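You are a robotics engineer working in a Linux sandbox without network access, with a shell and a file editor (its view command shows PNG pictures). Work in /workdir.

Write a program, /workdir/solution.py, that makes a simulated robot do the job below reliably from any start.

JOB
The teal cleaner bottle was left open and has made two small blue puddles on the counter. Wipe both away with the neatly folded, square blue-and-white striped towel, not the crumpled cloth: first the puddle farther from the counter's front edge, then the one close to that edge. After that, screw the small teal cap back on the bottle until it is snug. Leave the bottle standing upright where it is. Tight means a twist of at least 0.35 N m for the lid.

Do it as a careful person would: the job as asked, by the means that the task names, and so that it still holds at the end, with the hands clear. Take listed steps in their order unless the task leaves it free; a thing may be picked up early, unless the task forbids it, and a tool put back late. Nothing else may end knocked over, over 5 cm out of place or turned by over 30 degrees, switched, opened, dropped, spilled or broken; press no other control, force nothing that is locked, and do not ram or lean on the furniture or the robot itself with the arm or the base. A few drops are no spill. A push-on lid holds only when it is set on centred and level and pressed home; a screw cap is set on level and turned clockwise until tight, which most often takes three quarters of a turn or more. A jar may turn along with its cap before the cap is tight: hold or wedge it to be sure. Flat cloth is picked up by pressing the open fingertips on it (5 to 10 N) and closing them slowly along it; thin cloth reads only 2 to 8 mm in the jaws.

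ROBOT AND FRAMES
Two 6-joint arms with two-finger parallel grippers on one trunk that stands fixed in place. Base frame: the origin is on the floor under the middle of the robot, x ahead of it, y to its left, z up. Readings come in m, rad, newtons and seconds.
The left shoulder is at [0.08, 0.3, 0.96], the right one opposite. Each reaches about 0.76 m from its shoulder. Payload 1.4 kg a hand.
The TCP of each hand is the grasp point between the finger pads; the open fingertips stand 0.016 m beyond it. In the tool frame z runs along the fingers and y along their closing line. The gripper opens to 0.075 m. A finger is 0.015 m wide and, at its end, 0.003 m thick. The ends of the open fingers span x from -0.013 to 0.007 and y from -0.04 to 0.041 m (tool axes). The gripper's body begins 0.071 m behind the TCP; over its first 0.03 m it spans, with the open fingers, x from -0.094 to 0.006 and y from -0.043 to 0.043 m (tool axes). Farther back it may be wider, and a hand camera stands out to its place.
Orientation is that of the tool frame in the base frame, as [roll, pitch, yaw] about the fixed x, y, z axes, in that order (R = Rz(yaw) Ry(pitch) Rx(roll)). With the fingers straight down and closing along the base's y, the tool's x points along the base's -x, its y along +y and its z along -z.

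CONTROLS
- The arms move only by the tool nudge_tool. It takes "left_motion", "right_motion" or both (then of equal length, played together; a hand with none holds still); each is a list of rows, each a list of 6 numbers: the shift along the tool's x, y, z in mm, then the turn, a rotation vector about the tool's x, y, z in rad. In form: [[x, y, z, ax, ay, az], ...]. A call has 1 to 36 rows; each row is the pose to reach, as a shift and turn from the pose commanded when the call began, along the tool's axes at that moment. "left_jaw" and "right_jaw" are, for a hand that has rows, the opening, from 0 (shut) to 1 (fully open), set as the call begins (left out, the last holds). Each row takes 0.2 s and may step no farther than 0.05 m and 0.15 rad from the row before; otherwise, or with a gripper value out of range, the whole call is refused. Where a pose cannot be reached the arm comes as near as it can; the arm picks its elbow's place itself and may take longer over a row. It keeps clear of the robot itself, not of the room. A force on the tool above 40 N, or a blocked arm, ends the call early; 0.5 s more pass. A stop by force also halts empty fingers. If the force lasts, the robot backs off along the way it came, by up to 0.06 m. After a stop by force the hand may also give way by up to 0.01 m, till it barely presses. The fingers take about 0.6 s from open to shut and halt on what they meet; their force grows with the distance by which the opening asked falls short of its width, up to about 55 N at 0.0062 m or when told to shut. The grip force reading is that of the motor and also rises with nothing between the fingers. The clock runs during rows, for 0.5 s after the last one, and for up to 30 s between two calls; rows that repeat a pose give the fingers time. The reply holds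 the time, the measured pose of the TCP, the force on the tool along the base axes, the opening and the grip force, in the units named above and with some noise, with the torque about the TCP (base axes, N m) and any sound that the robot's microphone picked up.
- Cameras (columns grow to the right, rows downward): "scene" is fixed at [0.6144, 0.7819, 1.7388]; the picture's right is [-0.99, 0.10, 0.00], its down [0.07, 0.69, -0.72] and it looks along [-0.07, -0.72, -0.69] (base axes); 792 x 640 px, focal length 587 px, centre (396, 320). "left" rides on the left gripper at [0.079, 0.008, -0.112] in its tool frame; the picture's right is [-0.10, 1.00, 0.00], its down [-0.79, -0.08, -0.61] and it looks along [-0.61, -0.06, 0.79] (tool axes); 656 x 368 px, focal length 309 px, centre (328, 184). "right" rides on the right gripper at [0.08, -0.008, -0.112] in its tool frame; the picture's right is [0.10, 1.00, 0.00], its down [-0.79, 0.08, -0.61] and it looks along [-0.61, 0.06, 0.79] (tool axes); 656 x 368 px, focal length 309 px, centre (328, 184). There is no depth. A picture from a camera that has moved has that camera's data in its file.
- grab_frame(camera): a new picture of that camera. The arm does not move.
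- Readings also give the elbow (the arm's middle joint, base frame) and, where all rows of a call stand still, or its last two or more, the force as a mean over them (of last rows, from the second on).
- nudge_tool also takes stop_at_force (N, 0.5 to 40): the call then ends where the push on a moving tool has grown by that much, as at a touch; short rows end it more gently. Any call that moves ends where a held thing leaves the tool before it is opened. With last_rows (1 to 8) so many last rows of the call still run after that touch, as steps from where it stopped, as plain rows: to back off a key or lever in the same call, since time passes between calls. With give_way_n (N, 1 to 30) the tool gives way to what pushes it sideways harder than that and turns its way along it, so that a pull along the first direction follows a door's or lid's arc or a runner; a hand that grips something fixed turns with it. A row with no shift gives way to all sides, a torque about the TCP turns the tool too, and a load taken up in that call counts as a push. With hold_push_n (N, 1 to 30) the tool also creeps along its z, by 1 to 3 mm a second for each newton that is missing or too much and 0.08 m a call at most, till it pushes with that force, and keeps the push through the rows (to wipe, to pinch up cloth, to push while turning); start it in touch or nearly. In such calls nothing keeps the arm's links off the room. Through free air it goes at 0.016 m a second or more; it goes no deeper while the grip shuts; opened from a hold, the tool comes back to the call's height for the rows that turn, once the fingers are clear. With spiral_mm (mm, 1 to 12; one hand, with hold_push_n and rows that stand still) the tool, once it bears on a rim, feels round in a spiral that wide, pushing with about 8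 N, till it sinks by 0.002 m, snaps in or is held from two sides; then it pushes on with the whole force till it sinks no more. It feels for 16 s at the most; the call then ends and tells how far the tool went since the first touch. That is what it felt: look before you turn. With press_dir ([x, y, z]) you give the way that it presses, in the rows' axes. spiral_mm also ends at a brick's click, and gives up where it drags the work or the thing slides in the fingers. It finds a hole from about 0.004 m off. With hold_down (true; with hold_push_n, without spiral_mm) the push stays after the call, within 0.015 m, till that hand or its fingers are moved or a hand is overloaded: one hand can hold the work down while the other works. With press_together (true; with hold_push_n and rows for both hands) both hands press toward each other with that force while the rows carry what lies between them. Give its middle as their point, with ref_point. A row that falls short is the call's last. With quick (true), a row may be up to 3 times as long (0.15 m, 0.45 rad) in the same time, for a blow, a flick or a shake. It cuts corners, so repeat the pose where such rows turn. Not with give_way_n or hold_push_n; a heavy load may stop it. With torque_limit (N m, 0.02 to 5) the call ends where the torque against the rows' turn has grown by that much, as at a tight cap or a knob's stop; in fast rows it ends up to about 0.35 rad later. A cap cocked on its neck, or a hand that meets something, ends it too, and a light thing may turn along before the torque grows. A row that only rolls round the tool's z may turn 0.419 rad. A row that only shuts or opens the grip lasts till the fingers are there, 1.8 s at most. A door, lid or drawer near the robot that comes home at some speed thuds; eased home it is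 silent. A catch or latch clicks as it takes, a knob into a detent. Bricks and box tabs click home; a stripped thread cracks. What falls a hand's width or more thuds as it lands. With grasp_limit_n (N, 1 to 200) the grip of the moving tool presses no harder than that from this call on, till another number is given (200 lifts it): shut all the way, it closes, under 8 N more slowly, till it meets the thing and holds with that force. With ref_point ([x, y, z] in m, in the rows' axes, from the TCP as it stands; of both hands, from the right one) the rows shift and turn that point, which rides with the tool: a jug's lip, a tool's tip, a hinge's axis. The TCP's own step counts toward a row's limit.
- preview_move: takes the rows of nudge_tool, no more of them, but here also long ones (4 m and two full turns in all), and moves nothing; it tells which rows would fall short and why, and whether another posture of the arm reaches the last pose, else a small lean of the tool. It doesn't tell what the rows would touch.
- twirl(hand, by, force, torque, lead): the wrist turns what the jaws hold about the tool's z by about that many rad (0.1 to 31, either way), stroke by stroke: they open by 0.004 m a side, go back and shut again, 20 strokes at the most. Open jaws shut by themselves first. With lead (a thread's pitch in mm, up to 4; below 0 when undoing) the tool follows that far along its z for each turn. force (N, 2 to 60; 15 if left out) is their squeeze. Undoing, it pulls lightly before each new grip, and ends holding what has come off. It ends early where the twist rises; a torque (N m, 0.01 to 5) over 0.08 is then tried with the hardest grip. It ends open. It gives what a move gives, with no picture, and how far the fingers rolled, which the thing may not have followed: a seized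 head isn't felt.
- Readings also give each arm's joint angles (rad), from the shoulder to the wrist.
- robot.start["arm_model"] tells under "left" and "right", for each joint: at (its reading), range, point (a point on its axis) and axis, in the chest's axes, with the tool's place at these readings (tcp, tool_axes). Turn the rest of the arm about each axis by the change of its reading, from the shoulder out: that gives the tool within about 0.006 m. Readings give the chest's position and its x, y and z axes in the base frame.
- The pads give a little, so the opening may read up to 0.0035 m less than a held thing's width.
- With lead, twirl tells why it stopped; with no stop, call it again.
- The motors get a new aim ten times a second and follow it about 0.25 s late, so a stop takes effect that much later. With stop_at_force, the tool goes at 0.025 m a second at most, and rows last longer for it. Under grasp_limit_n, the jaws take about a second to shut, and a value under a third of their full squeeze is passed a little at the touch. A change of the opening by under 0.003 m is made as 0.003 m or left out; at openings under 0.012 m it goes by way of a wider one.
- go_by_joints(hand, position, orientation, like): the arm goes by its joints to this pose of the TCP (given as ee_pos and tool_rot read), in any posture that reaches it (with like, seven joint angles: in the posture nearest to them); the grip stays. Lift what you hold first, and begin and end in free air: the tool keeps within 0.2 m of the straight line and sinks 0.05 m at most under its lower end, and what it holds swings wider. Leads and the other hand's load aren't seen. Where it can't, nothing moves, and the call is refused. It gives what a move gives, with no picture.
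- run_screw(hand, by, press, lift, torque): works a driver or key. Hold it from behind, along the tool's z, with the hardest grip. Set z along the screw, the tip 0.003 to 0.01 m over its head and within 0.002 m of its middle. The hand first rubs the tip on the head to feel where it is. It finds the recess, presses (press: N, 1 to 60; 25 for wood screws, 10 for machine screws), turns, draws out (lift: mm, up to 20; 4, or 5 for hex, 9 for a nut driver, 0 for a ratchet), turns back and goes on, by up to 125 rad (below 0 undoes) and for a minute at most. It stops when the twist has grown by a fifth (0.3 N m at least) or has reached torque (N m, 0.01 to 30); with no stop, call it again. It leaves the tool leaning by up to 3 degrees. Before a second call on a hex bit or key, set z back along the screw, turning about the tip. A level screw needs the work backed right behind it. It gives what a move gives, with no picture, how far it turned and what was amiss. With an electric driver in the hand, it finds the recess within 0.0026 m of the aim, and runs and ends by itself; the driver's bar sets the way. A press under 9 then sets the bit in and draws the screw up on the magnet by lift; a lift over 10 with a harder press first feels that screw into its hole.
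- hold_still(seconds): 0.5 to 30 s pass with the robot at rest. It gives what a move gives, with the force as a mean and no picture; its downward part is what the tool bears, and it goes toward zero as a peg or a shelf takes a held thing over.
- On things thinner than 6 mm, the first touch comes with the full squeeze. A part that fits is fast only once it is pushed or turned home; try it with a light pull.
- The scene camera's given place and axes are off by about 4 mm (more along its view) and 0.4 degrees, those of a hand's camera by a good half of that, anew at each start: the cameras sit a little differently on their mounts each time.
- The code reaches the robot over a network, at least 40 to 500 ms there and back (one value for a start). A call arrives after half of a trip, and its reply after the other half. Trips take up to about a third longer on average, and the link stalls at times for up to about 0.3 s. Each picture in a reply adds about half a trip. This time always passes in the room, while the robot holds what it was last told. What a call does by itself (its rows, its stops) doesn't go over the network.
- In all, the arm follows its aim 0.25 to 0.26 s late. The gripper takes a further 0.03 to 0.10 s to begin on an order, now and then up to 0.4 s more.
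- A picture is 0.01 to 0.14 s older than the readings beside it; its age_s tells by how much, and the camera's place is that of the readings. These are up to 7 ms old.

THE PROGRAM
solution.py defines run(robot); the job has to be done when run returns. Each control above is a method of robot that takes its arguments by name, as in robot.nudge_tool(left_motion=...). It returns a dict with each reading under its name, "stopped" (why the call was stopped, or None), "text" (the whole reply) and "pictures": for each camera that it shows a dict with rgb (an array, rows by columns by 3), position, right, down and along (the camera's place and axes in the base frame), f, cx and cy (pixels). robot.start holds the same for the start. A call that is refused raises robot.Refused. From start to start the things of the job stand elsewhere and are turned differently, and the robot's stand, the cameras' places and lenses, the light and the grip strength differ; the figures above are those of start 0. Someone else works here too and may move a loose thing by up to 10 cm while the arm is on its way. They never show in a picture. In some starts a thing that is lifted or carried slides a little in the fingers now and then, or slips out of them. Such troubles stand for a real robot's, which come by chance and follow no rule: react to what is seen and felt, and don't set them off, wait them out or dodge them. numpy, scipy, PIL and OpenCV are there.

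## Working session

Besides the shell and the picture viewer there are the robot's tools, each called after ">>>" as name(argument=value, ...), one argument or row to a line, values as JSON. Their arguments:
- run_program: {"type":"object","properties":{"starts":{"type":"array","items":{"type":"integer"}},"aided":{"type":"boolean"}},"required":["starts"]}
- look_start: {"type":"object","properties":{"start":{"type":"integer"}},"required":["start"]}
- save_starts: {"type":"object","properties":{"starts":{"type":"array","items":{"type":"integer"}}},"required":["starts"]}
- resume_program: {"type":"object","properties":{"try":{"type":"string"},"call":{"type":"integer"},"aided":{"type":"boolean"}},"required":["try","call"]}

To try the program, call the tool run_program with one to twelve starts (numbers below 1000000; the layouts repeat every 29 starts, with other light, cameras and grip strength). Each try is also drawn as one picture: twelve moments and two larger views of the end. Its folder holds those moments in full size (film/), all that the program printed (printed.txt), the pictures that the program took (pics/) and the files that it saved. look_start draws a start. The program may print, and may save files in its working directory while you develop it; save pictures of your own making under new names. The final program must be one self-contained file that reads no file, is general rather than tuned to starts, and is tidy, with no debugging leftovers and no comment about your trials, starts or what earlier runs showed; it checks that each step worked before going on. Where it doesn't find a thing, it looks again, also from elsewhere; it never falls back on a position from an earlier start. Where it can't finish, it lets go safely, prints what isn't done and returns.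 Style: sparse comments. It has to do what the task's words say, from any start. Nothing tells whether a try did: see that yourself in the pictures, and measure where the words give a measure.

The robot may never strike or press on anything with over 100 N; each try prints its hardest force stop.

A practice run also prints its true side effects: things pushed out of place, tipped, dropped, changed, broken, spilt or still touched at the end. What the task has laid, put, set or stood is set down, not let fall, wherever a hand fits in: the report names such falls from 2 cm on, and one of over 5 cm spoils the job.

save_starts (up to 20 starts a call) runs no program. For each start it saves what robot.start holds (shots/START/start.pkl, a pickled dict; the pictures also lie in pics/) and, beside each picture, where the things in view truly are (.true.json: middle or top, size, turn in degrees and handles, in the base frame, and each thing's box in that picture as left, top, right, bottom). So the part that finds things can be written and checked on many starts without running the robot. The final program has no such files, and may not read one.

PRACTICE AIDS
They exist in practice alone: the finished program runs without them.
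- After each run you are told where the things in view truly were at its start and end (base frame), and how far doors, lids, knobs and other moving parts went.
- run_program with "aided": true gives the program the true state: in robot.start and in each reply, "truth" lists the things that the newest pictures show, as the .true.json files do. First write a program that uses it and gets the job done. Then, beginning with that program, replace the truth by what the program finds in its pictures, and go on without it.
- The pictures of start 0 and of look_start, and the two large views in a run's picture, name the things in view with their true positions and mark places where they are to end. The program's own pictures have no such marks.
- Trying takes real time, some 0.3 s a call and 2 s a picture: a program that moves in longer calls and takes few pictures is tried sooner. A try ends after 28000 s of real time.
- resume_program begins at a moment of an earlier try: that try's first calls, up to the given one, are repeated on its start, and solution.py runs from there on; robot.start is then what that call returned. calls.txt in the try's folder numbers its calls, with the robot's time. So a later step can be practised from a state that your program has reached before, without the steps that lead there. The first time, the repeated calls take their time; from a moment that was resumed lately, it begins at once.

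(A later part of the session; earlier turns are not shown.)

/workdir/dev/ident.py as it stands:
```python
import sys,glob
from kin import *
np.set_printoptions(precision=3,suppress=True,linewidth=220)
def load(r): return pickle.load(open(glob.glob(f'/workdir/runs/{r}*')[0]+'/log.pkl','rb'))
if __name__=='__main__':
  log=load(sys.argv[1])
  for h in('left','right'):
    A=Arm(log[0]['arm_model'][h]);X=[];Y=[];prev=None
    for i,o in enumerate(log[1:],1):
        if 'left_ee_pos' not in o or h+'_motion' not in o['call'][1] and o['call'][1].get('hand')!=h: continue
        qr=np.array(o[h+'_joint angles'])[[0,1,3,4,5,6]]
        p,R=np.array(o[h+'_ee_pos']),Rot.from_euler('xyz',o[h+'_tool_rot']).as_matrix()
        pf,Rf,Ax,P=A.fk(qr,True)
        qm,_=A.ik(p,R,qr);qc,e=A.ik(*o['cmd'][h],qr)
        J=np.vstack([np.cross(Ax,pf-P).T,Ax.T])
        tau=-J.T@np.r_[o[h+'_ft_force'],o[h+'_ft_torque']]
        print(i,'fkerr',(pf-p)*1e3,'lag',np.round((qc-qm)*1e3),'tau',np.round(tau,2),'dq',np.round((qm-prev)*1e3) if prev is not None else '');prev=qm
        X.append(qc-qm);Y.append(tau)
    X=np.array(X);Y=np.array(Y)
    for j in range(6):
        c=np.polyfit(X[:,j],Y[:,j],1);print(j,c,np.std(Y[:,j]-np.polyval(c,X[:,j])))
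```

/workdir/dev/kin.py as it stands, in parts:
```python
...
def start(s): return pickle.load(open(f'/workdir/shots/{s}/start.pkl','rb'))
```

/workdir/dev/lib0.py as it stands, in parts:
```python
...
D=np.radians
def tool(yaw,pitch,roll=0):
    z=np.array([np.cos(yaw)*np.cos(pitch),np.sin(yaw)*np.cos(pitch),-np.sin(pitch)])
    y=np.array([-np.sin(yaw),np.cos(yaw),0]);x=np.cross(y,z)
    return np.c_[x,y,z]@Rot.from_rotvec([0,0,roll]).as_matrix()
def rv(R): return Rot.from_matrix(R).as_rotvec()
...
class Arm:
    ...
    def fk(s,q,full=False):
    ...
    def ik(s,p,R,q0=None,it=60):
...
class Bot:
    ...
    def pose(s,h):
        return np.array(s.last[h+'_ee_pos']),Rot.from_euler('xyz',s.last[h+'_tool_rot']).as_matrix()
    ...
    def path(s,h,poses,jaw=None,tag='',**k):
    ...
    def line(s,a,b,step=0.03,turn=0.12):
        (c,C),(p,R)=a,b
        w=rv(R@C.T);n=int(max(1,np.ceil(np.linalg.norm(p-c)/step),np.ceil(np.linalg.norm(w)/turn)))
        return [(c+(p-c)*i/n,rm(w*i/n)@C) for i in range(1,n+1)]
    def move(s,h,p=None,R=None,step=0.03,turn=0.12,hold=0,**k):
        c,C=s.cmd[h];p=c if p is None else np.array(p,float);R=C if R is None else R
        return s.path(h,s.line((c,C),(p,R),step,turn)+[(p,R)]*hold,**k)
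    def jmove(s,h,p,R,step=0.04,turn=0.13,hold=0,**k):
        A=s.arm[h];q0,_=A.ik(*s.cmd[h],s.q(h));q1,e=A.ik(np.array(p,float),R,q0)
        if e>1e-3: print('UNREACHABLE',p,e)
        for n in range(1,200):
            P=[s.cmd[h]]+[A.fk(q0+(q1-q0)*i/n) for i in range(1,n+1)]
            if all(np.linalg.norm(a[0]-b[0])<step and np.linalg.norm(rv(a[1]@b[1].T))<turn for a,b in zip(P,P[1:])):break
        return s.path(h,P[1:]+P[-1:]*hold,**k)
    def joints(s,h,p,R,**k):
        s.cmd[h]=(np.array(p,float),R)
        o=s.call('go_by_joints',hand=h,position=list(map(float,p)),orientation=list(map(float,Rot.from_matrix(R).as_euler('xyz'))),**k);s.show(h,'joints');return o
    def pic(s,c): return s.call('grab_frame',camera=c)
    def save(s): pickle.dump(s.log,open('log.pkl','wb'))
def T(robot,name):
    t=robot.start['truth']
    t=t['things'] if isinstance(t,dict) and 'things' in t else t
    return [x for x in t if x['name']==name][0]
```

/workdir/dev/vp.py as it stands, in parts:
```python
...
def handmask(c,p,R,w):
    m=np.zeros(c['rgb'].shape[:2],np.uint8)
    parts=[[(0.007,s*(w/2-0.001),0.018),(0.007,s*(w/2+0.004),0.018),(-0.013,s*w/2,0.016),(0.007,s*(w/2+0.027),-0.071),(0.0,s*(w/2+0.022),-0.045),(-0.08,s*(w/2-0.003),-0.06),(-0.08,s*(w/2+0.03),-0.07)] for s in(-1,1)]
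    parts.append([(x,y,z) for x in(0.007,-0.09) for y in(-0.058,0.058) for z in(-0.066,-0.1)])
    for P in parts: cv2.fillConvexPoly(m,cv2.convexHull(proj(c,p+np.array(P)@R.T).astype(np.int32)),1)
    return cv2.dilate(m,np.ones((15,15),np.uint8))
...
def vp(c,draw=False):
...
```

View /workdir/dev/v.png

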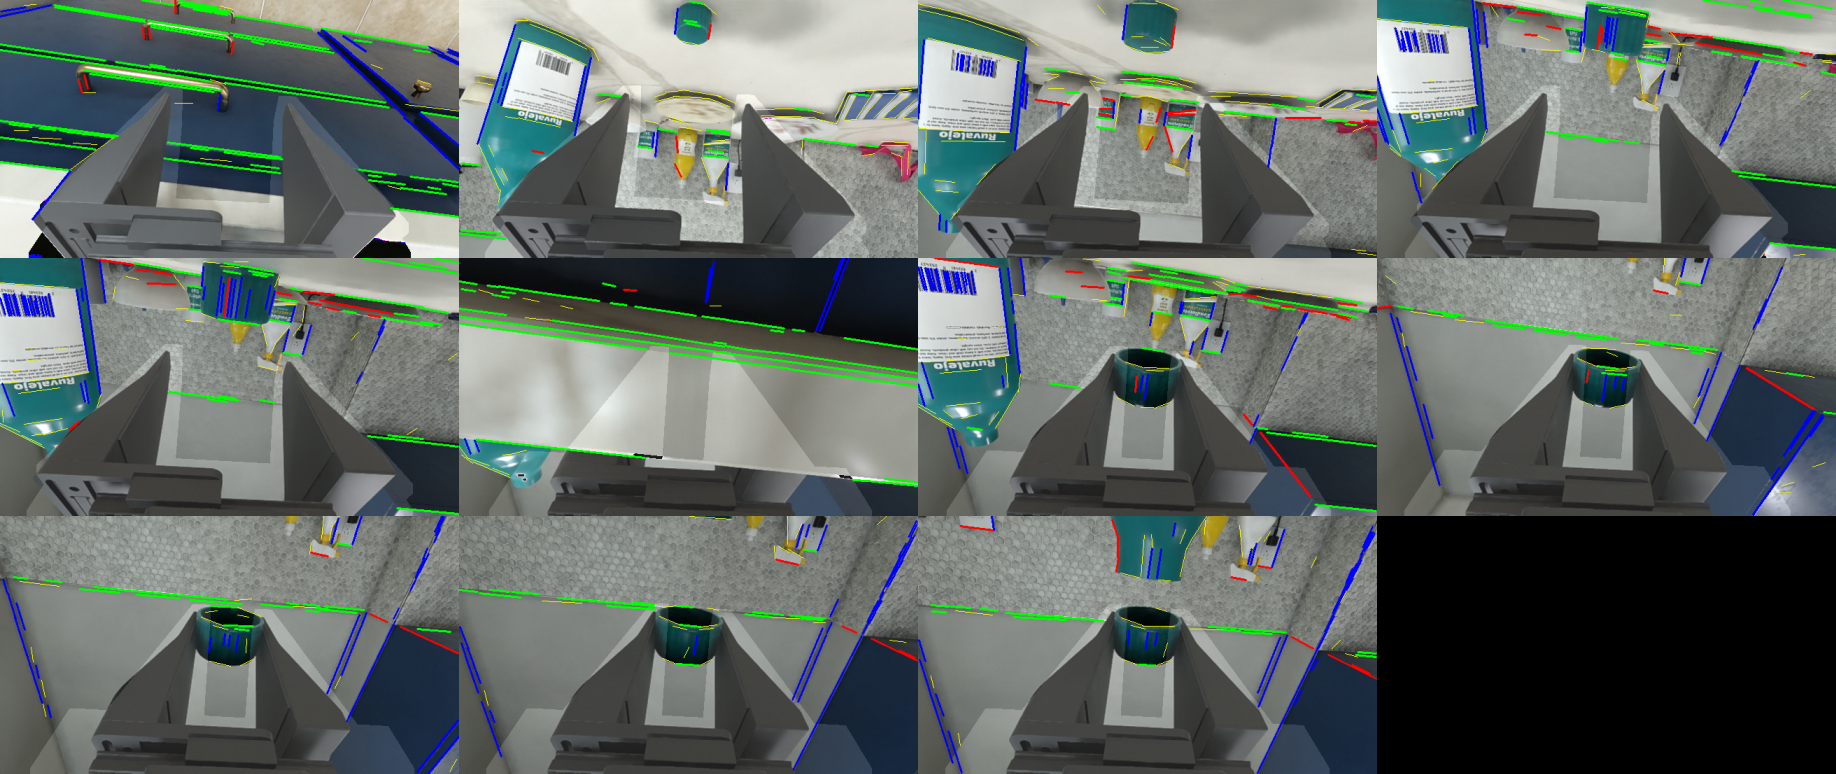

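```bash
cd /workdir/dev; cat > vp2.py <<'E'
from vp import *
from kin import start
for s in list(range(12))+list(range(29,40)):
    d=start(s);out=[]
    for h in('left','right'):
        c=d['pictures'][h];R=Rot.from_euler('xyz',d[h+'_tool_rot']).as_matrix();p=np.array(d[h+'_ee_pos'])
        c['mask']=handmask(c,p,R,0.075)
        w,sd,_=vp(c);out+=[np.round(np.degrees(R.T@w),1),np.round(np.degrees(sd.max()),1),np.round(R.T@(c['position']-p)*1e3,1)]
    print(s,*out)
E
python3 vp2.py
```

```text
0 [-1.1 -1.2  1.3] 0.1 [  79.4    7.6 -111.8] [-1.3  1.  -1.4] 0.1 [  80.5   -7.8 -112.5]
1 [ 1.6  2.6 -3.4] 0.1 [  79.4    7.9 -111. ] [ 2.  -0.3 -2.1] 0.2 [  79.    -8.2 -112.6]
2 [-2.1  1.1  0.7] 0.1 [  79.3    8.  -111.4] [ 0.9  1.9 -5.1] 0.1 [  80.1   -7.4 -112.5]
3 [2.4 3.4 0.4] 0.2 [  79.6    7.4 -110.9] [-0.4  0.5  3. ] 0.3 [  78.5   -8.  -112.5]
4 [-0.5  1.9 -1.4] 0.2 [  79.8    8.1 -111.6] [-1.   0.   1.3] 0.2 [  79.7   -8.6 -112.4]
5 [ 0.3  0.9 -1.8] 0.1 [  79.7    7.7 -111.4] [-0.3  4.4  3.1] 0.2 [  79.    -8.3 -112.3]
6 [-0.2 -1.9 -1.9] 0.1 [  79.6    8.  -111.1] [-0.  -1.7  2.1] 0.1 [  80.6   -6.8 -112.8]
7 [-0.  -0.6 -0.9] 0.1 [  79.5    8.2 -111.3] [-0.1  1.8 -2.6] 0.2 [  78.7   -7.3 -112.4]
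8 [-0.8  0.3  1.3] 0.2 [  79.4    8.  -111.3] [-0.4  0.4 -1.7] 0.2 [  80.3   -7.8 -112.5]
9 [-1.2  2.  -4.5] 0.1 [  79.4    7.5 -111.2] [ 1.5 -0.4 -3.1] 0.2 [  79.3   -7.  -112.6]
10 [-1.6 -0.4 -2.8] 0.1 [  79.2    7.6 -111.3] [-0.8  0.9  2.7] 0.1 [  79.8   -8.9 -112.7]
11 [ 1.6 -0.9  2.7] 0.1 [  79.6    7.9 -111.5] [-0.9 -2.3  1.3] 0.2 [  78.7   -8.3 -112.8]
29 [-1.2 -1.4  1.4] 0.1 [  79.7    7.4 -111.3] [-1.1  1.  -1.6] 0.1 [  79.6   -8.7 -112.7]
30 [ 1.7  2.5 -3.3] 0.1 [  79.2    7.9 -111.6] [ 1.8 -0.3 -2.2] 0.2 [  79.6   -8.5 -112.4]
31 [-1.6  1.   0.7] 0.1 [  79.4    7.8 -111.4] [ 1.4  1.7 -5. ] 0.1 [  79.6   -7.  -112.5]
32 [2.3 3.4 0.8] 0.3 [  79.5    7.9 -111.7] [-0.3  0.4  3.3] 0.2 [  80.1   -7.3 -112.3]
33 [-0.2  1.8 -1.2] 0.2 [  79.8    8.  -111.2] [-1.2  0.1  1.2] 0.3 [  80.4   -7.4 -112.6]
34 [ 0.1  1.1 -2. ] 0.1 [  79.6    7.6 -111.4] [-0.2  4.6  2.9] 0.2 [  80.1   -8.7 -112.5]
35 [-0.2 -1.8 -1.9] 0.1 [  79.6    7.8 -111.3] [ 0.2 -1.6  1.9] 0.2 [  79.    -8.7 -112.7]
36 [-0.3 -0.7 -0.8] 0.1 [  79.3    7.8 -111.7] [ 0.1  1.9 -2.6] 0.2 [  79.2   -8.4 -112.4]
37 [-1.1  0.5  1.1] 0.2 [  79.5    7.7 -111.6] [-0.4  0.3 -1.9] 0.3 [  79.6   -8.5 -112.4]
38 [-1.1  2.2 -4.3] 0.1 [  79.8    7.5 -111.3] [ 1.6 -0.4 -3.1] 0.2 [  80.5   -7.2 -112.3]
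39 [-1.1 -0.6 -2.8] 0.1 [  79.6    7.8 -111.3] [-0.6  0.7  2.8] 0.2 [  79.5   -7.  -112.6]
```

```bash
cd /workdir/dev; python3 - <<'E'
from PIL import Image
import numpy as np,cv2
im=np.array(Image.open('../runs/005_start30/pics/067_right.png').convert('RGB'))
a=im[0:230,240:430].astype(float)
c=np.minimum(a[...,1],a[...,2])-a[...,0]
o=np.hstack([np.clip(255*(a/255)**0.7*1.2,0,255),np.repeat(np.clip(c*3+30,0,255)[...,None],3,2)]).astype(np.uint8)
Image.fromarray(cv2.resize(o,None,fx=4,fy=4,interpolation=cv2.INTER_NEAREST)).save('v.png')
print(im[70,278:292].tolist());print(im[170,278:292].tolist())
E
```

```text
[[130, 135, 129], [134, 139, 133], [147, 151, 145], [152, 156, 150], [150, 154, 148], [148, 155, 150], [131, 146, 142], [84, 113, 111], [57, 99, 98], [45, 97, 97], [38, 95, 97], [33, 94, 96], [29, 94, 95], [27, 93, 95]]
[[10, 16, 15], [6, 12, 12], [2, 9, 9], [1, 10, 9], [3, 12, 11], [4, 15, 14], [2, 16, 15], [2, 19, 19], [3, 24, 26], [4, 29, 30], [3, 31, 32], [2, 33, 35], [4, 39, 41], [7, 45, 47]]
```

View /workdir/dev/v.png

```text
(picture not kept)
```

```bash
cd /workdir/dev; cat > e3.py <<'E'
def qm(b,h): return b.arm[h].ik(*b.pose(h),b.q(h))[0]
def qc(b,h): return b.arm[h].ik(*b.cmd[h],b.q(h))[0]
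def sendq(b,h,qs,**k): return b.path(h,[b.arm[h].fk(q) for q in qs],**k)
def run(robot):
    b=Bot(robot);h='right';A=b.arm[h];rng=np.random.default_rng(0)
    try:
        b.joints(h,[0.31,-0.3,0.9],tool(0,D(90)))
        b.move(h,[0.30,-0.3,1.02])
        b.jmove(h,[0.50,-0.1,1.22],tool(0,D(12)))
        b.jmove(h,[0.63,-0.1,1.19],tool(0.3,D(12)))
        show=b.show;b.show=lambda *a:None
        d=np.array([3,13,16,11,4,5])*1e-3
        for trial in range(5):
            p=np.array([0.63,-0.1,1.19])+rng.uniform(-.006,.006,3);R=tool(0.3,D(12));qt,_=A.ik(p,R,b.q(h))
            for it in range(3):
                q=qm(b,h);e=qt-q
                c=np.where(abs(e)>0.0007,qt+d*np.sign(e),q)
                sendq(b,h,[c,c])
                q2=qm(b,h);print('BAND',trial,it,'want',np.round(e*1e3,1),'left',np.round((qt-q2)*1e3,1),'mm',np.round((b.pose(h)[0]-p)*1e3,1))
            sendq(b,h,[q2]*8);print('  rest',np.round((qm(b,h)-q2)*1e3,1))
        for trial in range(4):
            p=np.array([0.63,-0.1,1.19])+rng.uniform(-.006,.006,3);R=tool(0.3,D(12));qt,_=A.ik(p,R,b.q(h))
            amp=np.linspace(1.8,0.6,12)*np.where(np.arange(12)%2,1,-1)
            sendq(b,h,[qt+a*d for a in amp for _ in range(2)]+[qt])
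            print('DITHER',np.round((qt-qm(b,h))*1e3,1),'mm',np.round((b.pose(h)[0]-p)*1e3,1))
        b.show=show
        b.jmove(h,[0.50,0.05,1.1],tool(0.3,D(12)),jaw=0.5)
        b.jmove(h,[0.53,0.07,0.97],tool(0.2,D(12)))
        b.move(h,[0.53,0.07,0.91],step=0.005)
        q0=qm(b,h);pf,Rf,Ax,P=A.fk(q0,True);Jz=np.cross(Ax,pf-P)[:,2];K=np.array([80,80,80,10,10,10.])
        print('Jz',Jz)
        for F in(2,4,6,9,12,15,18,22,15,9,4,0):
            c0=qc(b,h);c=q0-Jz*F/K
            o=sendq(b,h,[c0+(c-c0)*t for t in(.25,.5,.75,1,1,1,1)])
            print('PRESS',F,'moved',np.round((qm(b,h)-q0)*1e3),'lag',np.round((c-qm(b,h))*1e3),o['right_mean force'],[l for l in o['text'].split('\n') if 'reach' in l or 'stop' in l])
            if F in(2,22): b.pic('right');b.pic('scene')
            if o['stopped']:break
        b.move(h,[0.52,0.07,1.0])
    finally: b.save()
E
cat lib0.py e3.py > ../solution.py
```

```text
(no output)
```

>>> run_program(
  starts=[12],
  aided=true,
)

```text
start 12: the program crashed; ended at 37 s after 25 calls; force stops 0; side effects: folded tea towel was laid on the spill, not wiped over it; picture: runs/006_start12/film.png
truly, at the start (base frame, m): folded tea towel middle [0.68, 0.3, 0.922], turned -90.0 degrees; cleaner bottle middle [0.627, -0.282, 1.038], turned 148.0 degrees; lid middle [0.55, -0.08, 0.926], turned -90.0 degrees; utensil drawer middle [0.688, 0.228, 0.727], slid to 0.0 (shut 0.0, open 0.42); towel drawer middle [0.687, -0.44, 0.725], slid to 0.0 (shut 0.0, open 0.42); dish cloth middle [0.702, 0.532, 0.927], its own corners [[0.622, 0.569, 0.915], [0.635, 0.51, 0.916], [0.769, 0.43, 0.915], [0.778, 0.639, 0.915]], 53% lying open
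truly, at the end (base frame, m): folded tea towel middle [0.68, 0.3, 0.922], turned -90.0 degrees; cleaner bottle middle [0.627, -0.282, 1.038], turned 148.0 degrees; lid middle [0.55, -0.08, 0.926], turned -90.0 degrees; utensil drawer middle [0.688, 0.228, 0.727], slid to 0.0 (shut 0.0, open 0.42); side plate middle [0.86, -0.04, 0.924], turned -90.0 degrees; dish cloth middle [0.702, 0.532, 0.927], its own corners [[0.622, 0.569, 0.915], [0.635, 0.51, 0.916], [0.769, 0.43, 0.915], [0.778, 0.639, 0.915]], 53% lying open
truly, parts that move: utensil drawer slides from 0 (shut) to 420 (open) mm: 0 at the start, 0 to 0 on the way, 0 at the end; towel drawer slides from 0 (shut) to 420 (open) mm: 0 at the start, 0 to 0 on the way, 0 at the end
 4.8  1.1 -0.2]
BAND 1 0 want [ 17.6  -8.6 -43.4  46.8  17.7   1.2] left [  3.3  -2.9  21.9 -17.3   5.4   0.5] mm [-0.5 -1.4  4.4]
BAND 1 1 want [  3.3  -2.9  21.9 -17.3   5.4   0.5] left [  0.6   3.9 -11.9   6.6   4.5   0.8] mm [-0.4  0.2 -1.8]
BAND 1 2 want [  0.6   3.9 -11.9   6.6   4.5   0.8] left [ 0.9 -2.4 10.1 -4.1 -2.4 -4.6] mm [ 0.4 -0.7  2.3]
  rest [ 0.  -0.4 -1.6 -1.   0.1 -0.2]
BAND 2 0 want [ -6.7  22.5  -6.7  -9.2 -10.   -5.9] left [-0.4  0.4  6.7  1.6  3.4  1.5] mm [-0.2  0.7  3.7]
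BAND 2 1 want [-0.4  0.4  6.7  1.6  3.4  1.5] left [ -2.7   1.5 -21.7  -2.3  -3.4  -1.7] mm [-1.1  0.8 -9.6]
BAND 2 2 want [ -2.7   1.5 -21.7  -2.3  -3.4  -1.7] left [-1.4  0.2 -4.9 13.3 -1.6  1.9] mm [0.9 0.8 0.9]
  rest [ 2.2  0.5 -2.5  2.   2.1  0.4]
BAND 3 0 want [ -4.4   8.3  11.8 -11.3  -4.6   1.3] left [ -1.5   3.5 -18.5  11.7  -0.4  -0.1] mm [-0.2  0.8 -3.8]
BAND 3 1 want [ -1.5   3.5 -18.5  11.7  -0.4  -0.1] left [ 2.  -1.7  3.7 -7.2  2.9  1.4] mm [-0.  -0.9 -0.9]
BAND 3 2 want [ 2.  -1.7  3.7 -7.2  2.9  1.4] left [-1.9 -0.6 -1.2 -1.5 -0.8 -0.2] mm [-0.4  0.9 -1.2]
  rest [-0.6 -0.2  7.3 -5.1 -1.6 -0.5]
BAND 4 0 want [-19.9  -4.2 -39.3  38.  -17.5  -3.7] left [ -1.5  -3.8  20.4 -19.   -2.1  -1.7] mm [-1.1  0.3  2.8]
BAND 4 1 want [ -1.5  -3.8  20.4 -19.   -2.1  -1.7] left [ -1.9   1.5 -10.2   8.2  -4.6  -1.8] mm [ 0.2  0.6 -2. ]
BAND 4 2 want [ -1.9   1.5 -10.2   8.2  -4.6  -1.8] left [-0.9 -2.7 11.5 -5.2  0.8  2.5] mm [-0.1  0.6  2.5]
  rest [ 1.3 -0.1 -4.2  4.3  1.2  0.3]
Traceback (most recent call last):
  File "solution.py", line 112, in run
    sendq(b,h,[qt+a*d for a in amp for _ in range(2)]+[qt])
    ~~~~~^^^^^^^^^^^^^^^^^^^^^^^^^^^^^^^^^^^^^^^^^^^^^^^^^^
  File "solution.py", line 91, in sendq
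    def sendq(b,h,qs,**k): return b.path(h,[b.arm[h].fk(q) for q in qs],**k)
                                  ~~~~~~^^^^^^^^^^^^^^^^^^^^^^^^^^^^^^^^^^^^
  File "solution.py", line 61, in path
    o=s.call('nudge_tool',**a,**k)
  File "solution.py", line 46, in call
    o=getattr(s.r,name)(**k)
Refused: row 3 steps farther than a row can; nothing moved
```

```bash
cd /workdir/dev; cat > lag.py <<'E'
from ident import *
log=load(sys.argv[1]);h=sys.argv[2];A=Arm(log[0]['arm_model'][h]);prev=None;pc=None
for i,o in enumerate(log[1:],1):
    if 'left_ee_pos' not in o: continue
    qr=np.array(o[h+'_joint angles'])[[0,1,3,4,5,6]]
    p,R=np.array(o[h+'_ee_pos']),Rot.from_euler('xyz',o[h+'_tool_rot']).as_matrix()
    qm,_=A.ik(p,R,qr);qc,e=A.ik(*o['cmd'][h],qr)
    f=lambda v:' '.join(f'{x:5.0f}' for x in v*1e3)
    if prev is not None: print(f'{i:3d} dcmd',f(qc-pc),'| dq',f(qm-prev),'| lag',f(qc-qm),'| ik-read',f(qm-qr),'| F',o[h+'_ft_force'])
    prev=qm;pc=qc
E
python3 lag.py 006 right
```

```text
  2 dcmd    -0   -79  -395   474    -0    -0 | dq    -1   -80  -375   463     0    -1 | lag    -0    -9   -12     6    -6     4 | ik-read     0     1    -0    -1     1     1 | F [-0.6, 1.2, -2.2]
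  3 dcmd   610    34  -266 -1085   594   144 | dq   608    18  -268 -1068   585   147 | lag     1     6   -10   -10     4     1 | ik-read    -1    -0     0    -1    -1    -0 | F [-4.7, -4.1, -6.8]
  4 dcmd  -259   393  -374   -63  -545  -134 | dq  -255   387  -368   -83  -535  -128 | lag    -3    12   -16    10    -7    -4 | ik-read    -1    -0     2    -1    -1     1 | F [-10.0, -4.0, -7.0]
  5 dcmd   -10     6    50   -37   -11    -6 | dq    -8    11    25   -21   -11    -5 | lag    -5     7     8    -6    -7    -6 | ik-read    -1    -1    -1     0     2     0 | F [2.0, 1.8, 3.1]
  6 dcmd     0   -26   -32    22     0    -0 | dq     0    -2   -17    16     2    -2 | lag    -5   -17    -7     1    -8    -4 | ik-read    -0    -0     1    -0     1    -1 | F [-1.2, -0.5, -2.2]
  7 dcmd     0     0    32   -22     0    10 | dq    -2    -3    19   -20    -4     4 | lag    -4   -14     6    -1    -4     2 | ik-read    -0    -1     5    -3    -1     0 | F [5.8, 2.2, 2.8]
  8 dcmd     4    14    -6     1     4    -2 | dq     1     4    -4     5     1    -0 | lag    -1    -3     4    -5    -1     0 | ik-read    -1     0    -2     0    -2    -0 | F [-0.5, 0.1, -1.0]
  9 dcmd    22   -18   -63    63    23     6 | dq    14    -6   -65    64    12     1 | lag     6   -16     6    -6     9     6 | ik-read    -1    -0    -0     2    -1     1 | F [0.7, -1.1, -1.4]
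 10 dcmd     0     0    32   -22     0    -6 | dq     3    -7    34   -24     1    -0 | lag     4    -9     4    -4     8     0 | ik-read     1    -0     2    -1    -0     0 | F [-1.8, -1.0, -2.3]
 11 dcmd    -4    26   -31    21     0     5 | dq    -0     6   -22    11     7     5 | lag     0    10    -5     6     2     0 | ik-read     1     1    -0     0     2     1 | F [-5.3, -2.2, -4.0]
 12 dcmd    -0   -10     5    -6    -2    -0 | dq     0    -0    -2    -1     0    -0 | lag    -0     0     2     1    -0     0 | ik-read     1     1    -2     2     3     0 | F [-0.6, -0.9, -1.0]
 13 dcmd   -10    35   -24   -22   -14   -11 | dq    -6    22   -13   -11   -13    -7 | lag    -3    13    -9   -10    -1    -4 | ik-read    -1     2    -1     2     0     0 | F [-6.2, -2.0, -3.6]
 14 dcmd     3   -13    32    22     8    10 | dq     2    -1    28     4     7     3 | lag    -2     1    -5     8     1     3 | ik-read    -0    -1     2    -3     0    -1 | F [3.6, 1.5, 2.5]
 15 dcmd    -3    13   -31   -23    -8   -10 | dq    -1     1   -17   -16    -2    -4 | lag    -4    13   -20     2    -6    -3 | ik-read     0    -0     1    -0    -1     1 | F [-2.9, -0.4, -1.7]
 16 dcmd     4   -13    20    -1     6     3 | dq     2     1    -2     2     2     0 | lag    -2    -0     2    -2    -2    -0 | ik-read     1     0     1    -0     0     0 | F [1.9, 0.5, 2.8]
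 17 dcmd    -5    21    26   -21    -6     7 | dq    -3     5    30   -23    -4     1 | lag    -5    16    -1     0    -4     5 | ik-read    -0     0    -1     1     1     1 | F [3.4, 1.8, 4.7]
 18 dcmd     0     0   -32    22     4    -5 | dq    -4     5   -22    19    -3    -1 | lag    -1    11   -12     3     3     1 | ik-read    -1     0    -0     1    -2    -0 | F [-0.6, 0.3, -1.0]
 19 dcmd     6   -26    31   -21     4     5 | dq     4    -1     5    -6     4     2 | lag     1   -13    14   -12     3     5 | ik-read    -0    -1     1    -1    -0    -0 | F [4.2, 1.9, 2.1]
 20 dcmd    -1    13   -14    12    -3    -5 | dq    -1    -0     7    -5    -2    -0 | lag     1     0    -7     5     2     0 | ik-read    -1     0     0     1    -0     1 | F [0.5, 0.2, -0.6]
 21 dcmd   -23   -18   -48    44   -23    -9 | dq   -18    -0   -60    57   -15    -2 | lag    -4   -17     5    -8    -6    -7 | ik-read    -0    -0    -3     3    -1     0 | F [-1.0, 0.9, -3.0]
 22 dcmd    -0     0    31   -22    -0     0 | dq     0    -5    31   -27     2     0 | lag    -5   -11     6    -3    -8    -7 | ik-read     0     0     2    -1     1     0 | F [8.4, 3.6, 4.7]
 23 dcmd    -0    26   -31    21    -0     0 | dq    -1     4   -22    13    -5    -4 | lag    -4    10    -4     5    -3    -2 | ik-read    -1     1    -1     0     1    -0 | F [0.1, 0.3, 0.1]
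 24 dcmd     4   -10     3    -5     3     2 | dq     1    -0    -4     4     1     0 | lag    -1     0     4    -4    -1    -0 | ik-read     1    -1     2    -1     2     0 | F [-1.2, 0.4, -2.0]
```

```bash
cd /workdir/dev; cat > e3.py <<'E'
def qm(b,h): return b.arm[h].ik(*b.pose(h),b.q(h))[0]
def qc(b,h): return b.arm[h].ik(*b.cmd[h],b.q(h))[0]
def sendq(b,h,qs,**k): return b.path(h,[b.arm[h].fk(q) for q in qs],**k)
def run(robot):
    b=Bot(robot);h='right';A=b.arm[h];rng=np.random.default_rng(0)
    try:
        b.joints(h,[0.31,-0.3,0.9],tool(0,D(90)))
        b.move(h,[0.30,-0.3,1.02])
        b.jmove(h,[0.50,-0.1,1.22],tool(0,D(12)))
        b.jmove(h,[0.63,-0.1,1.19],tool(0.3,D(12)))
        show=b.show;b.show=lambda *a:None
        d=np.array([3,11,8,6,4,4])*1e-3;R=tool(0.3,D(12))
        E=lambda p:np.round((b.pose(h)[0]-p)*1e3,1)
        tg=np.array([0.63,-0.1,1.19])+rng.uniform(-.006,.006,(5,3))
        for p in tg:
            out=[]
            for it in range(6):
                c=b.cmd[h][0]+(p-b.pose(h)[0])
                b.path(h,b.line(b.cmd[h],(c,R),step=max(1e-4,np.linalg.norm(c-b.cmd[h][0])/3.9)))
                out.append(E(p))
            print('INT',*out)
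        for p in tg:
            out=[]
            for it in range(5):
                q=b.q(h);pm,Rm=b.pose(h);pf,Rf,Ax,P=A.fk(q,True);J=np.vstack([np.cross(Ax,pf-P).T,0.02*Ax.T])
                e=np.linalg.solve(J.T@J+0.02**2*np.eye(6),J.T@np.r_[p-pm,0.02*rv(R@Rm.T)])
                c0=qc(b,h);lag=c0-q;s=np.sign(e)*(abs(e)>0.0006)
                c1=np.where(s*lag<d,q+s*d,c0);c1=np.where(s==0,c0,c1)
                sendq(b,h,[c0+(c1-c0)*t for t in(.5,1)]+[c1+e*t for t in(.25,.5,.75,1)])
                out.append(E(p))
            print('BAND',*out)
        d=np.array([4,15,17,10,6,5])*1e-3
        for p in tg:
            qt,_=A.ik(p,R,b.q(h));c0=qc(b,h)
            amp=np.linspace(1.4,0.3,28)*np.sin(np.arange(28)*np.pi/2)
            sendq(b,h,[c0+(qt-c0)*t for t in(.3,.6)]+[qt+a*d for a in amp]+[qt])
            print('DITHER',np.round((qt-b.q(h))*1e3,1),'mm',E(p))
        b.jmove(h,[0.50,0.05,1.1],tool(0.3,D(12)),jaw=0.5)
        b.jmove(h,[0.53,0.07,0.97],tool(0.2,D(12)))
        b.move(h,[0.53,0.07,0.91],step=0.005)
        q0=qm(b,h);pf,Rf,Ax,P=A.fk(q0,True);Jz=np.cross(Ax,pf-P)[:,2];K=np.array([80,80,80,10,10,10.])
        print('Jz',Jz)
        for F in(2,4,6,9,12,15,18,22,15,9,4,0):
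            c0=qc(b,h);c=q0-Jz*F/K
            o=sendq(b,h,[c0+(c-c0)*t for t in(.25,.5,.75,1,1,1,1)])
            print('PRESS',F,'moved',np.round((qm(b,h)-q0)*1e3),'lag',np.round((c-qm(b,h))*1e3),o.get('right_mean force'),o['stopped'],[l for l in o['text'].split('\n') if 'reach' in l or 'stop' in l])
            if F in(2,22): b.pic('right');b.pic('scene')
            if o['stopped']:break
        b.move(h,[0.52,0.07,1.0])
    finally: b.save()
E
cat lib0.py e3.py > ../solution.py
```

```text
(no output)
```

>>> run_program(
  starts=[12],
  aided=true,
)

```text
start 12: the program ran to its end; ended at 158 s after 75 calls; force stops 0; side effects: folded tea towel was laid on the spill, not wiped over it; picture: runs/007_start12/film.png
truly, at the start (base frame, m): folded tea towel middle [0.68, 0.3, 0.922], turned -90.0 degrees; cleaner bottle middle [0.627, -0.282, 1.038], turned 148.0 degrees; lid middle [0.55, -0.08, 0.926], turned -90.0 degrees; utensil drawer middle [0.688, 0.228, 0.727], slid to 0.0 (shut 0.0, open 0.42); towel drawer middle [0.687, -0.44, 0.725], slid to 0.0 (shut 0.0, open 0.42); dish cloth middle [0.702, 0.532, 0.927], its own corners [[0.622, 0.569, 0.915], [0.635, 0.51, 0.916], [0.769, 0.43, 0.915], [0.778, 0.639, 0.915]], 53% lying open
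truly, at the end (base frame, m): folded tea towel middle [0.68, 0.3, 0.922], turned -90.0 degrees; cleaner bottle middle [0.627, -0.282, 1.038], turned 148.0 degrees; lid middle [0.55, -0.08, 0.926], turned -90.0 degrees; utensil drawer middle [0.688, 0.228, 0.727], slid to 0.0 (shut 0.0, open 0.42); side plate middle [0.86, -0.04, 0.924], turned -90.0 degrees; dish cloth middle [0.702, 0.532, 0.927], its own corners [[0.622, 0.569, 0.915], [0.635, 0.51, 0.916], [0.769, 0.43, 0.915], [0.778, 0.639, 0.915]], 53% lying open; dinner plate middle [0.91, 0.21, 0.926], turned -90.0 degrees
truly, parts that move: utensil drawer slides from 0 (shut) to 420 (open) mm: 0 at the start, 0 to 0 on the way, 0 at the end; towel drawer slides from 0 (shut) to 420 (open) mm: 0 at the start, 0 to 0 on the way, 0 at the end
1.0158] dp=[-1.2 -0.8 -4.2] dR=[-0.3  0.8  0.3] F=[-0.2, 0.8, -2.2] T=[-0.04, -0.05, -0.01] w=0.0749 g=0.1 stop=None
[3]  t=6.2 p=[ 0.4985 -0.102   1.2189] dp=[-1.5 -2.  -1.1] dR=[-0.2  0.2  0.1] F=[2.0, 2.1, 2.3] T=[-0.14, 0.13, -0.02] w=0.0749 g=0.0 stop=None
[4]  t=7.8 p=[ 0.6279 -0.1003  1.1909] dp=[-2.1 -0.3  0.9] dR=[ 0.3 -0.  -0.4] F=[-10.2, -4.1, -7.1] T=[0.05, -0.06, -0.05] w=0.0749 g=0.2 stop=None
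INT [-1.3  0.9  6.4] [ 1.3  0.2 -4.8] [ 1.  -0.2 -1.4] [ 0.7 -0.1 -1. ] [ 0.6 -0.  -0.8] [ 0.2 -0.  -0.1]
INT [ 1.7 -1.3 -2.1] [ 0.3  0.1 -1.9] [-0.3 -0.3  0.3] [-0.5  0.2  1. ] [-0.5  0.2  1.2] [-0.6  0.3  1.3]
INT [-4.5  0.   1.4] [0.4 0.8 1.7] [1.3 1.1 1.2] [ 2.7  0.2 -7.7] [ 0.8 -0.4 -1.4] [ 0.3 -0.5  0.6]
INT [-2.8 -1.3  7.7] [-0.2  0.  -0.8] [-0.   0.1 -0.9] [-0.   0.1 -0.9] [-0.1 -0.4  2.3] [0.1 0.1 1. ]
INT [ 2.2  1.7 -8.2] [-0.9 -0.6  4.1] [-0.6 -0.4  0.4] [-0.4 -0.3 -0.1] [-0.3 -0.  -0.7] [-0.1 -0.4 -0.5]
BAND [-0.5 -0.6 -3.5] [-0.2  0.2  2.6] [-0.  -0.   1.8] [ 0.9 -0.  -3.2] [ 0.9  0.5 -1.2]
BAND [-0.1  0.4  0.4] [-0.2 -0.4 -0.4] [0.4 0.4 2.4] [ 0.8 -0.1 -5.9] [ 0.3  0.1 -0.1]
BAND [-0.1 -0.1 -0.6] [-0.1 -0.3 -0.9] [ 0.7 -0.1  0.5] [-0.2 -0.2 -3.8] [ 0.9 -0.8  4.5]
BAND [-0.3 -0.9 -1.8] [0.6 2.7 0.5] [-0.5 -0.7 -7.7] [-0.9  1.   1.7] [ 1.  -1.1  0.4]
BAND [0.  0.7 0.1] [-0.3  0.7  0.5] [ 0.  -0.9 -0.8] [ 1.7 -0.1 -1.3] [-0.1  2.2  1.3]
DITHER [ 1.2 -3.8 -3.8  3.2  0.1  0.1] mm [ 1.2  0.1 -3.3]
DITHER [  1.6  -3.3 -10.1   1.2   0.   -0.9] mm [ 0.7 -0.1 -5.5]
DITHER [-1.  -1.9 -3.5  4.1  1.6  1.5] mm [ 0.2  0.4 -1.7]
DITHER [ 1.1 -0.   1.2 -2.3  2.7  1.3] mm [-0.  -0.2 -0.7]
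DITHER [ 0.4  1.9 -4.3  3.9 -0.6 -1.6] mm [-0.1  0.2 -0.6]
Jz [ 0.     -0.5762 -0.4091 -0.2028  0.0165  0.0014]
PRESS 2 moved [ 0. -0. -2.  2.  2.  1.] lag [-0. 15. 12. 38. -5. -1.] [1.41, 1.48, 2.28] None []
PRESS 4 moved [-0.  1.  3. -5. -0.  4.] lag [ 0. 28. 17. 86. -6. -4.] [1.37, 1.39, 3.88] None []
PRESS 6 moved [-0.  2.  5. -7. -2.  7.] lag [  0.  41.  26. 129.  -8.  -8.] [-1.42, -1.22, 5.48] None []
PRESS 9 moved [ 1.  4.  3.  2. -1. 13.] lag [ -1.  61.  43. 180. -13. -14.] [0.46, 0.58, 7.91] None []
PRESS 12 moved [  0.  -1.   5. -36.   5.  24.] lag [ -0.  88.  56. 280. -24. -26.] [1.75, 1.4, 10.13] stopped in row 7 (right hand): the arm was blocked (hand on something outside); the commanded pose is now the measured one ['stops so far: 1', 'stopped in row 7 (right hand): the arm was blocked (hand on something outside); the commanded pose is now the measured one']
```

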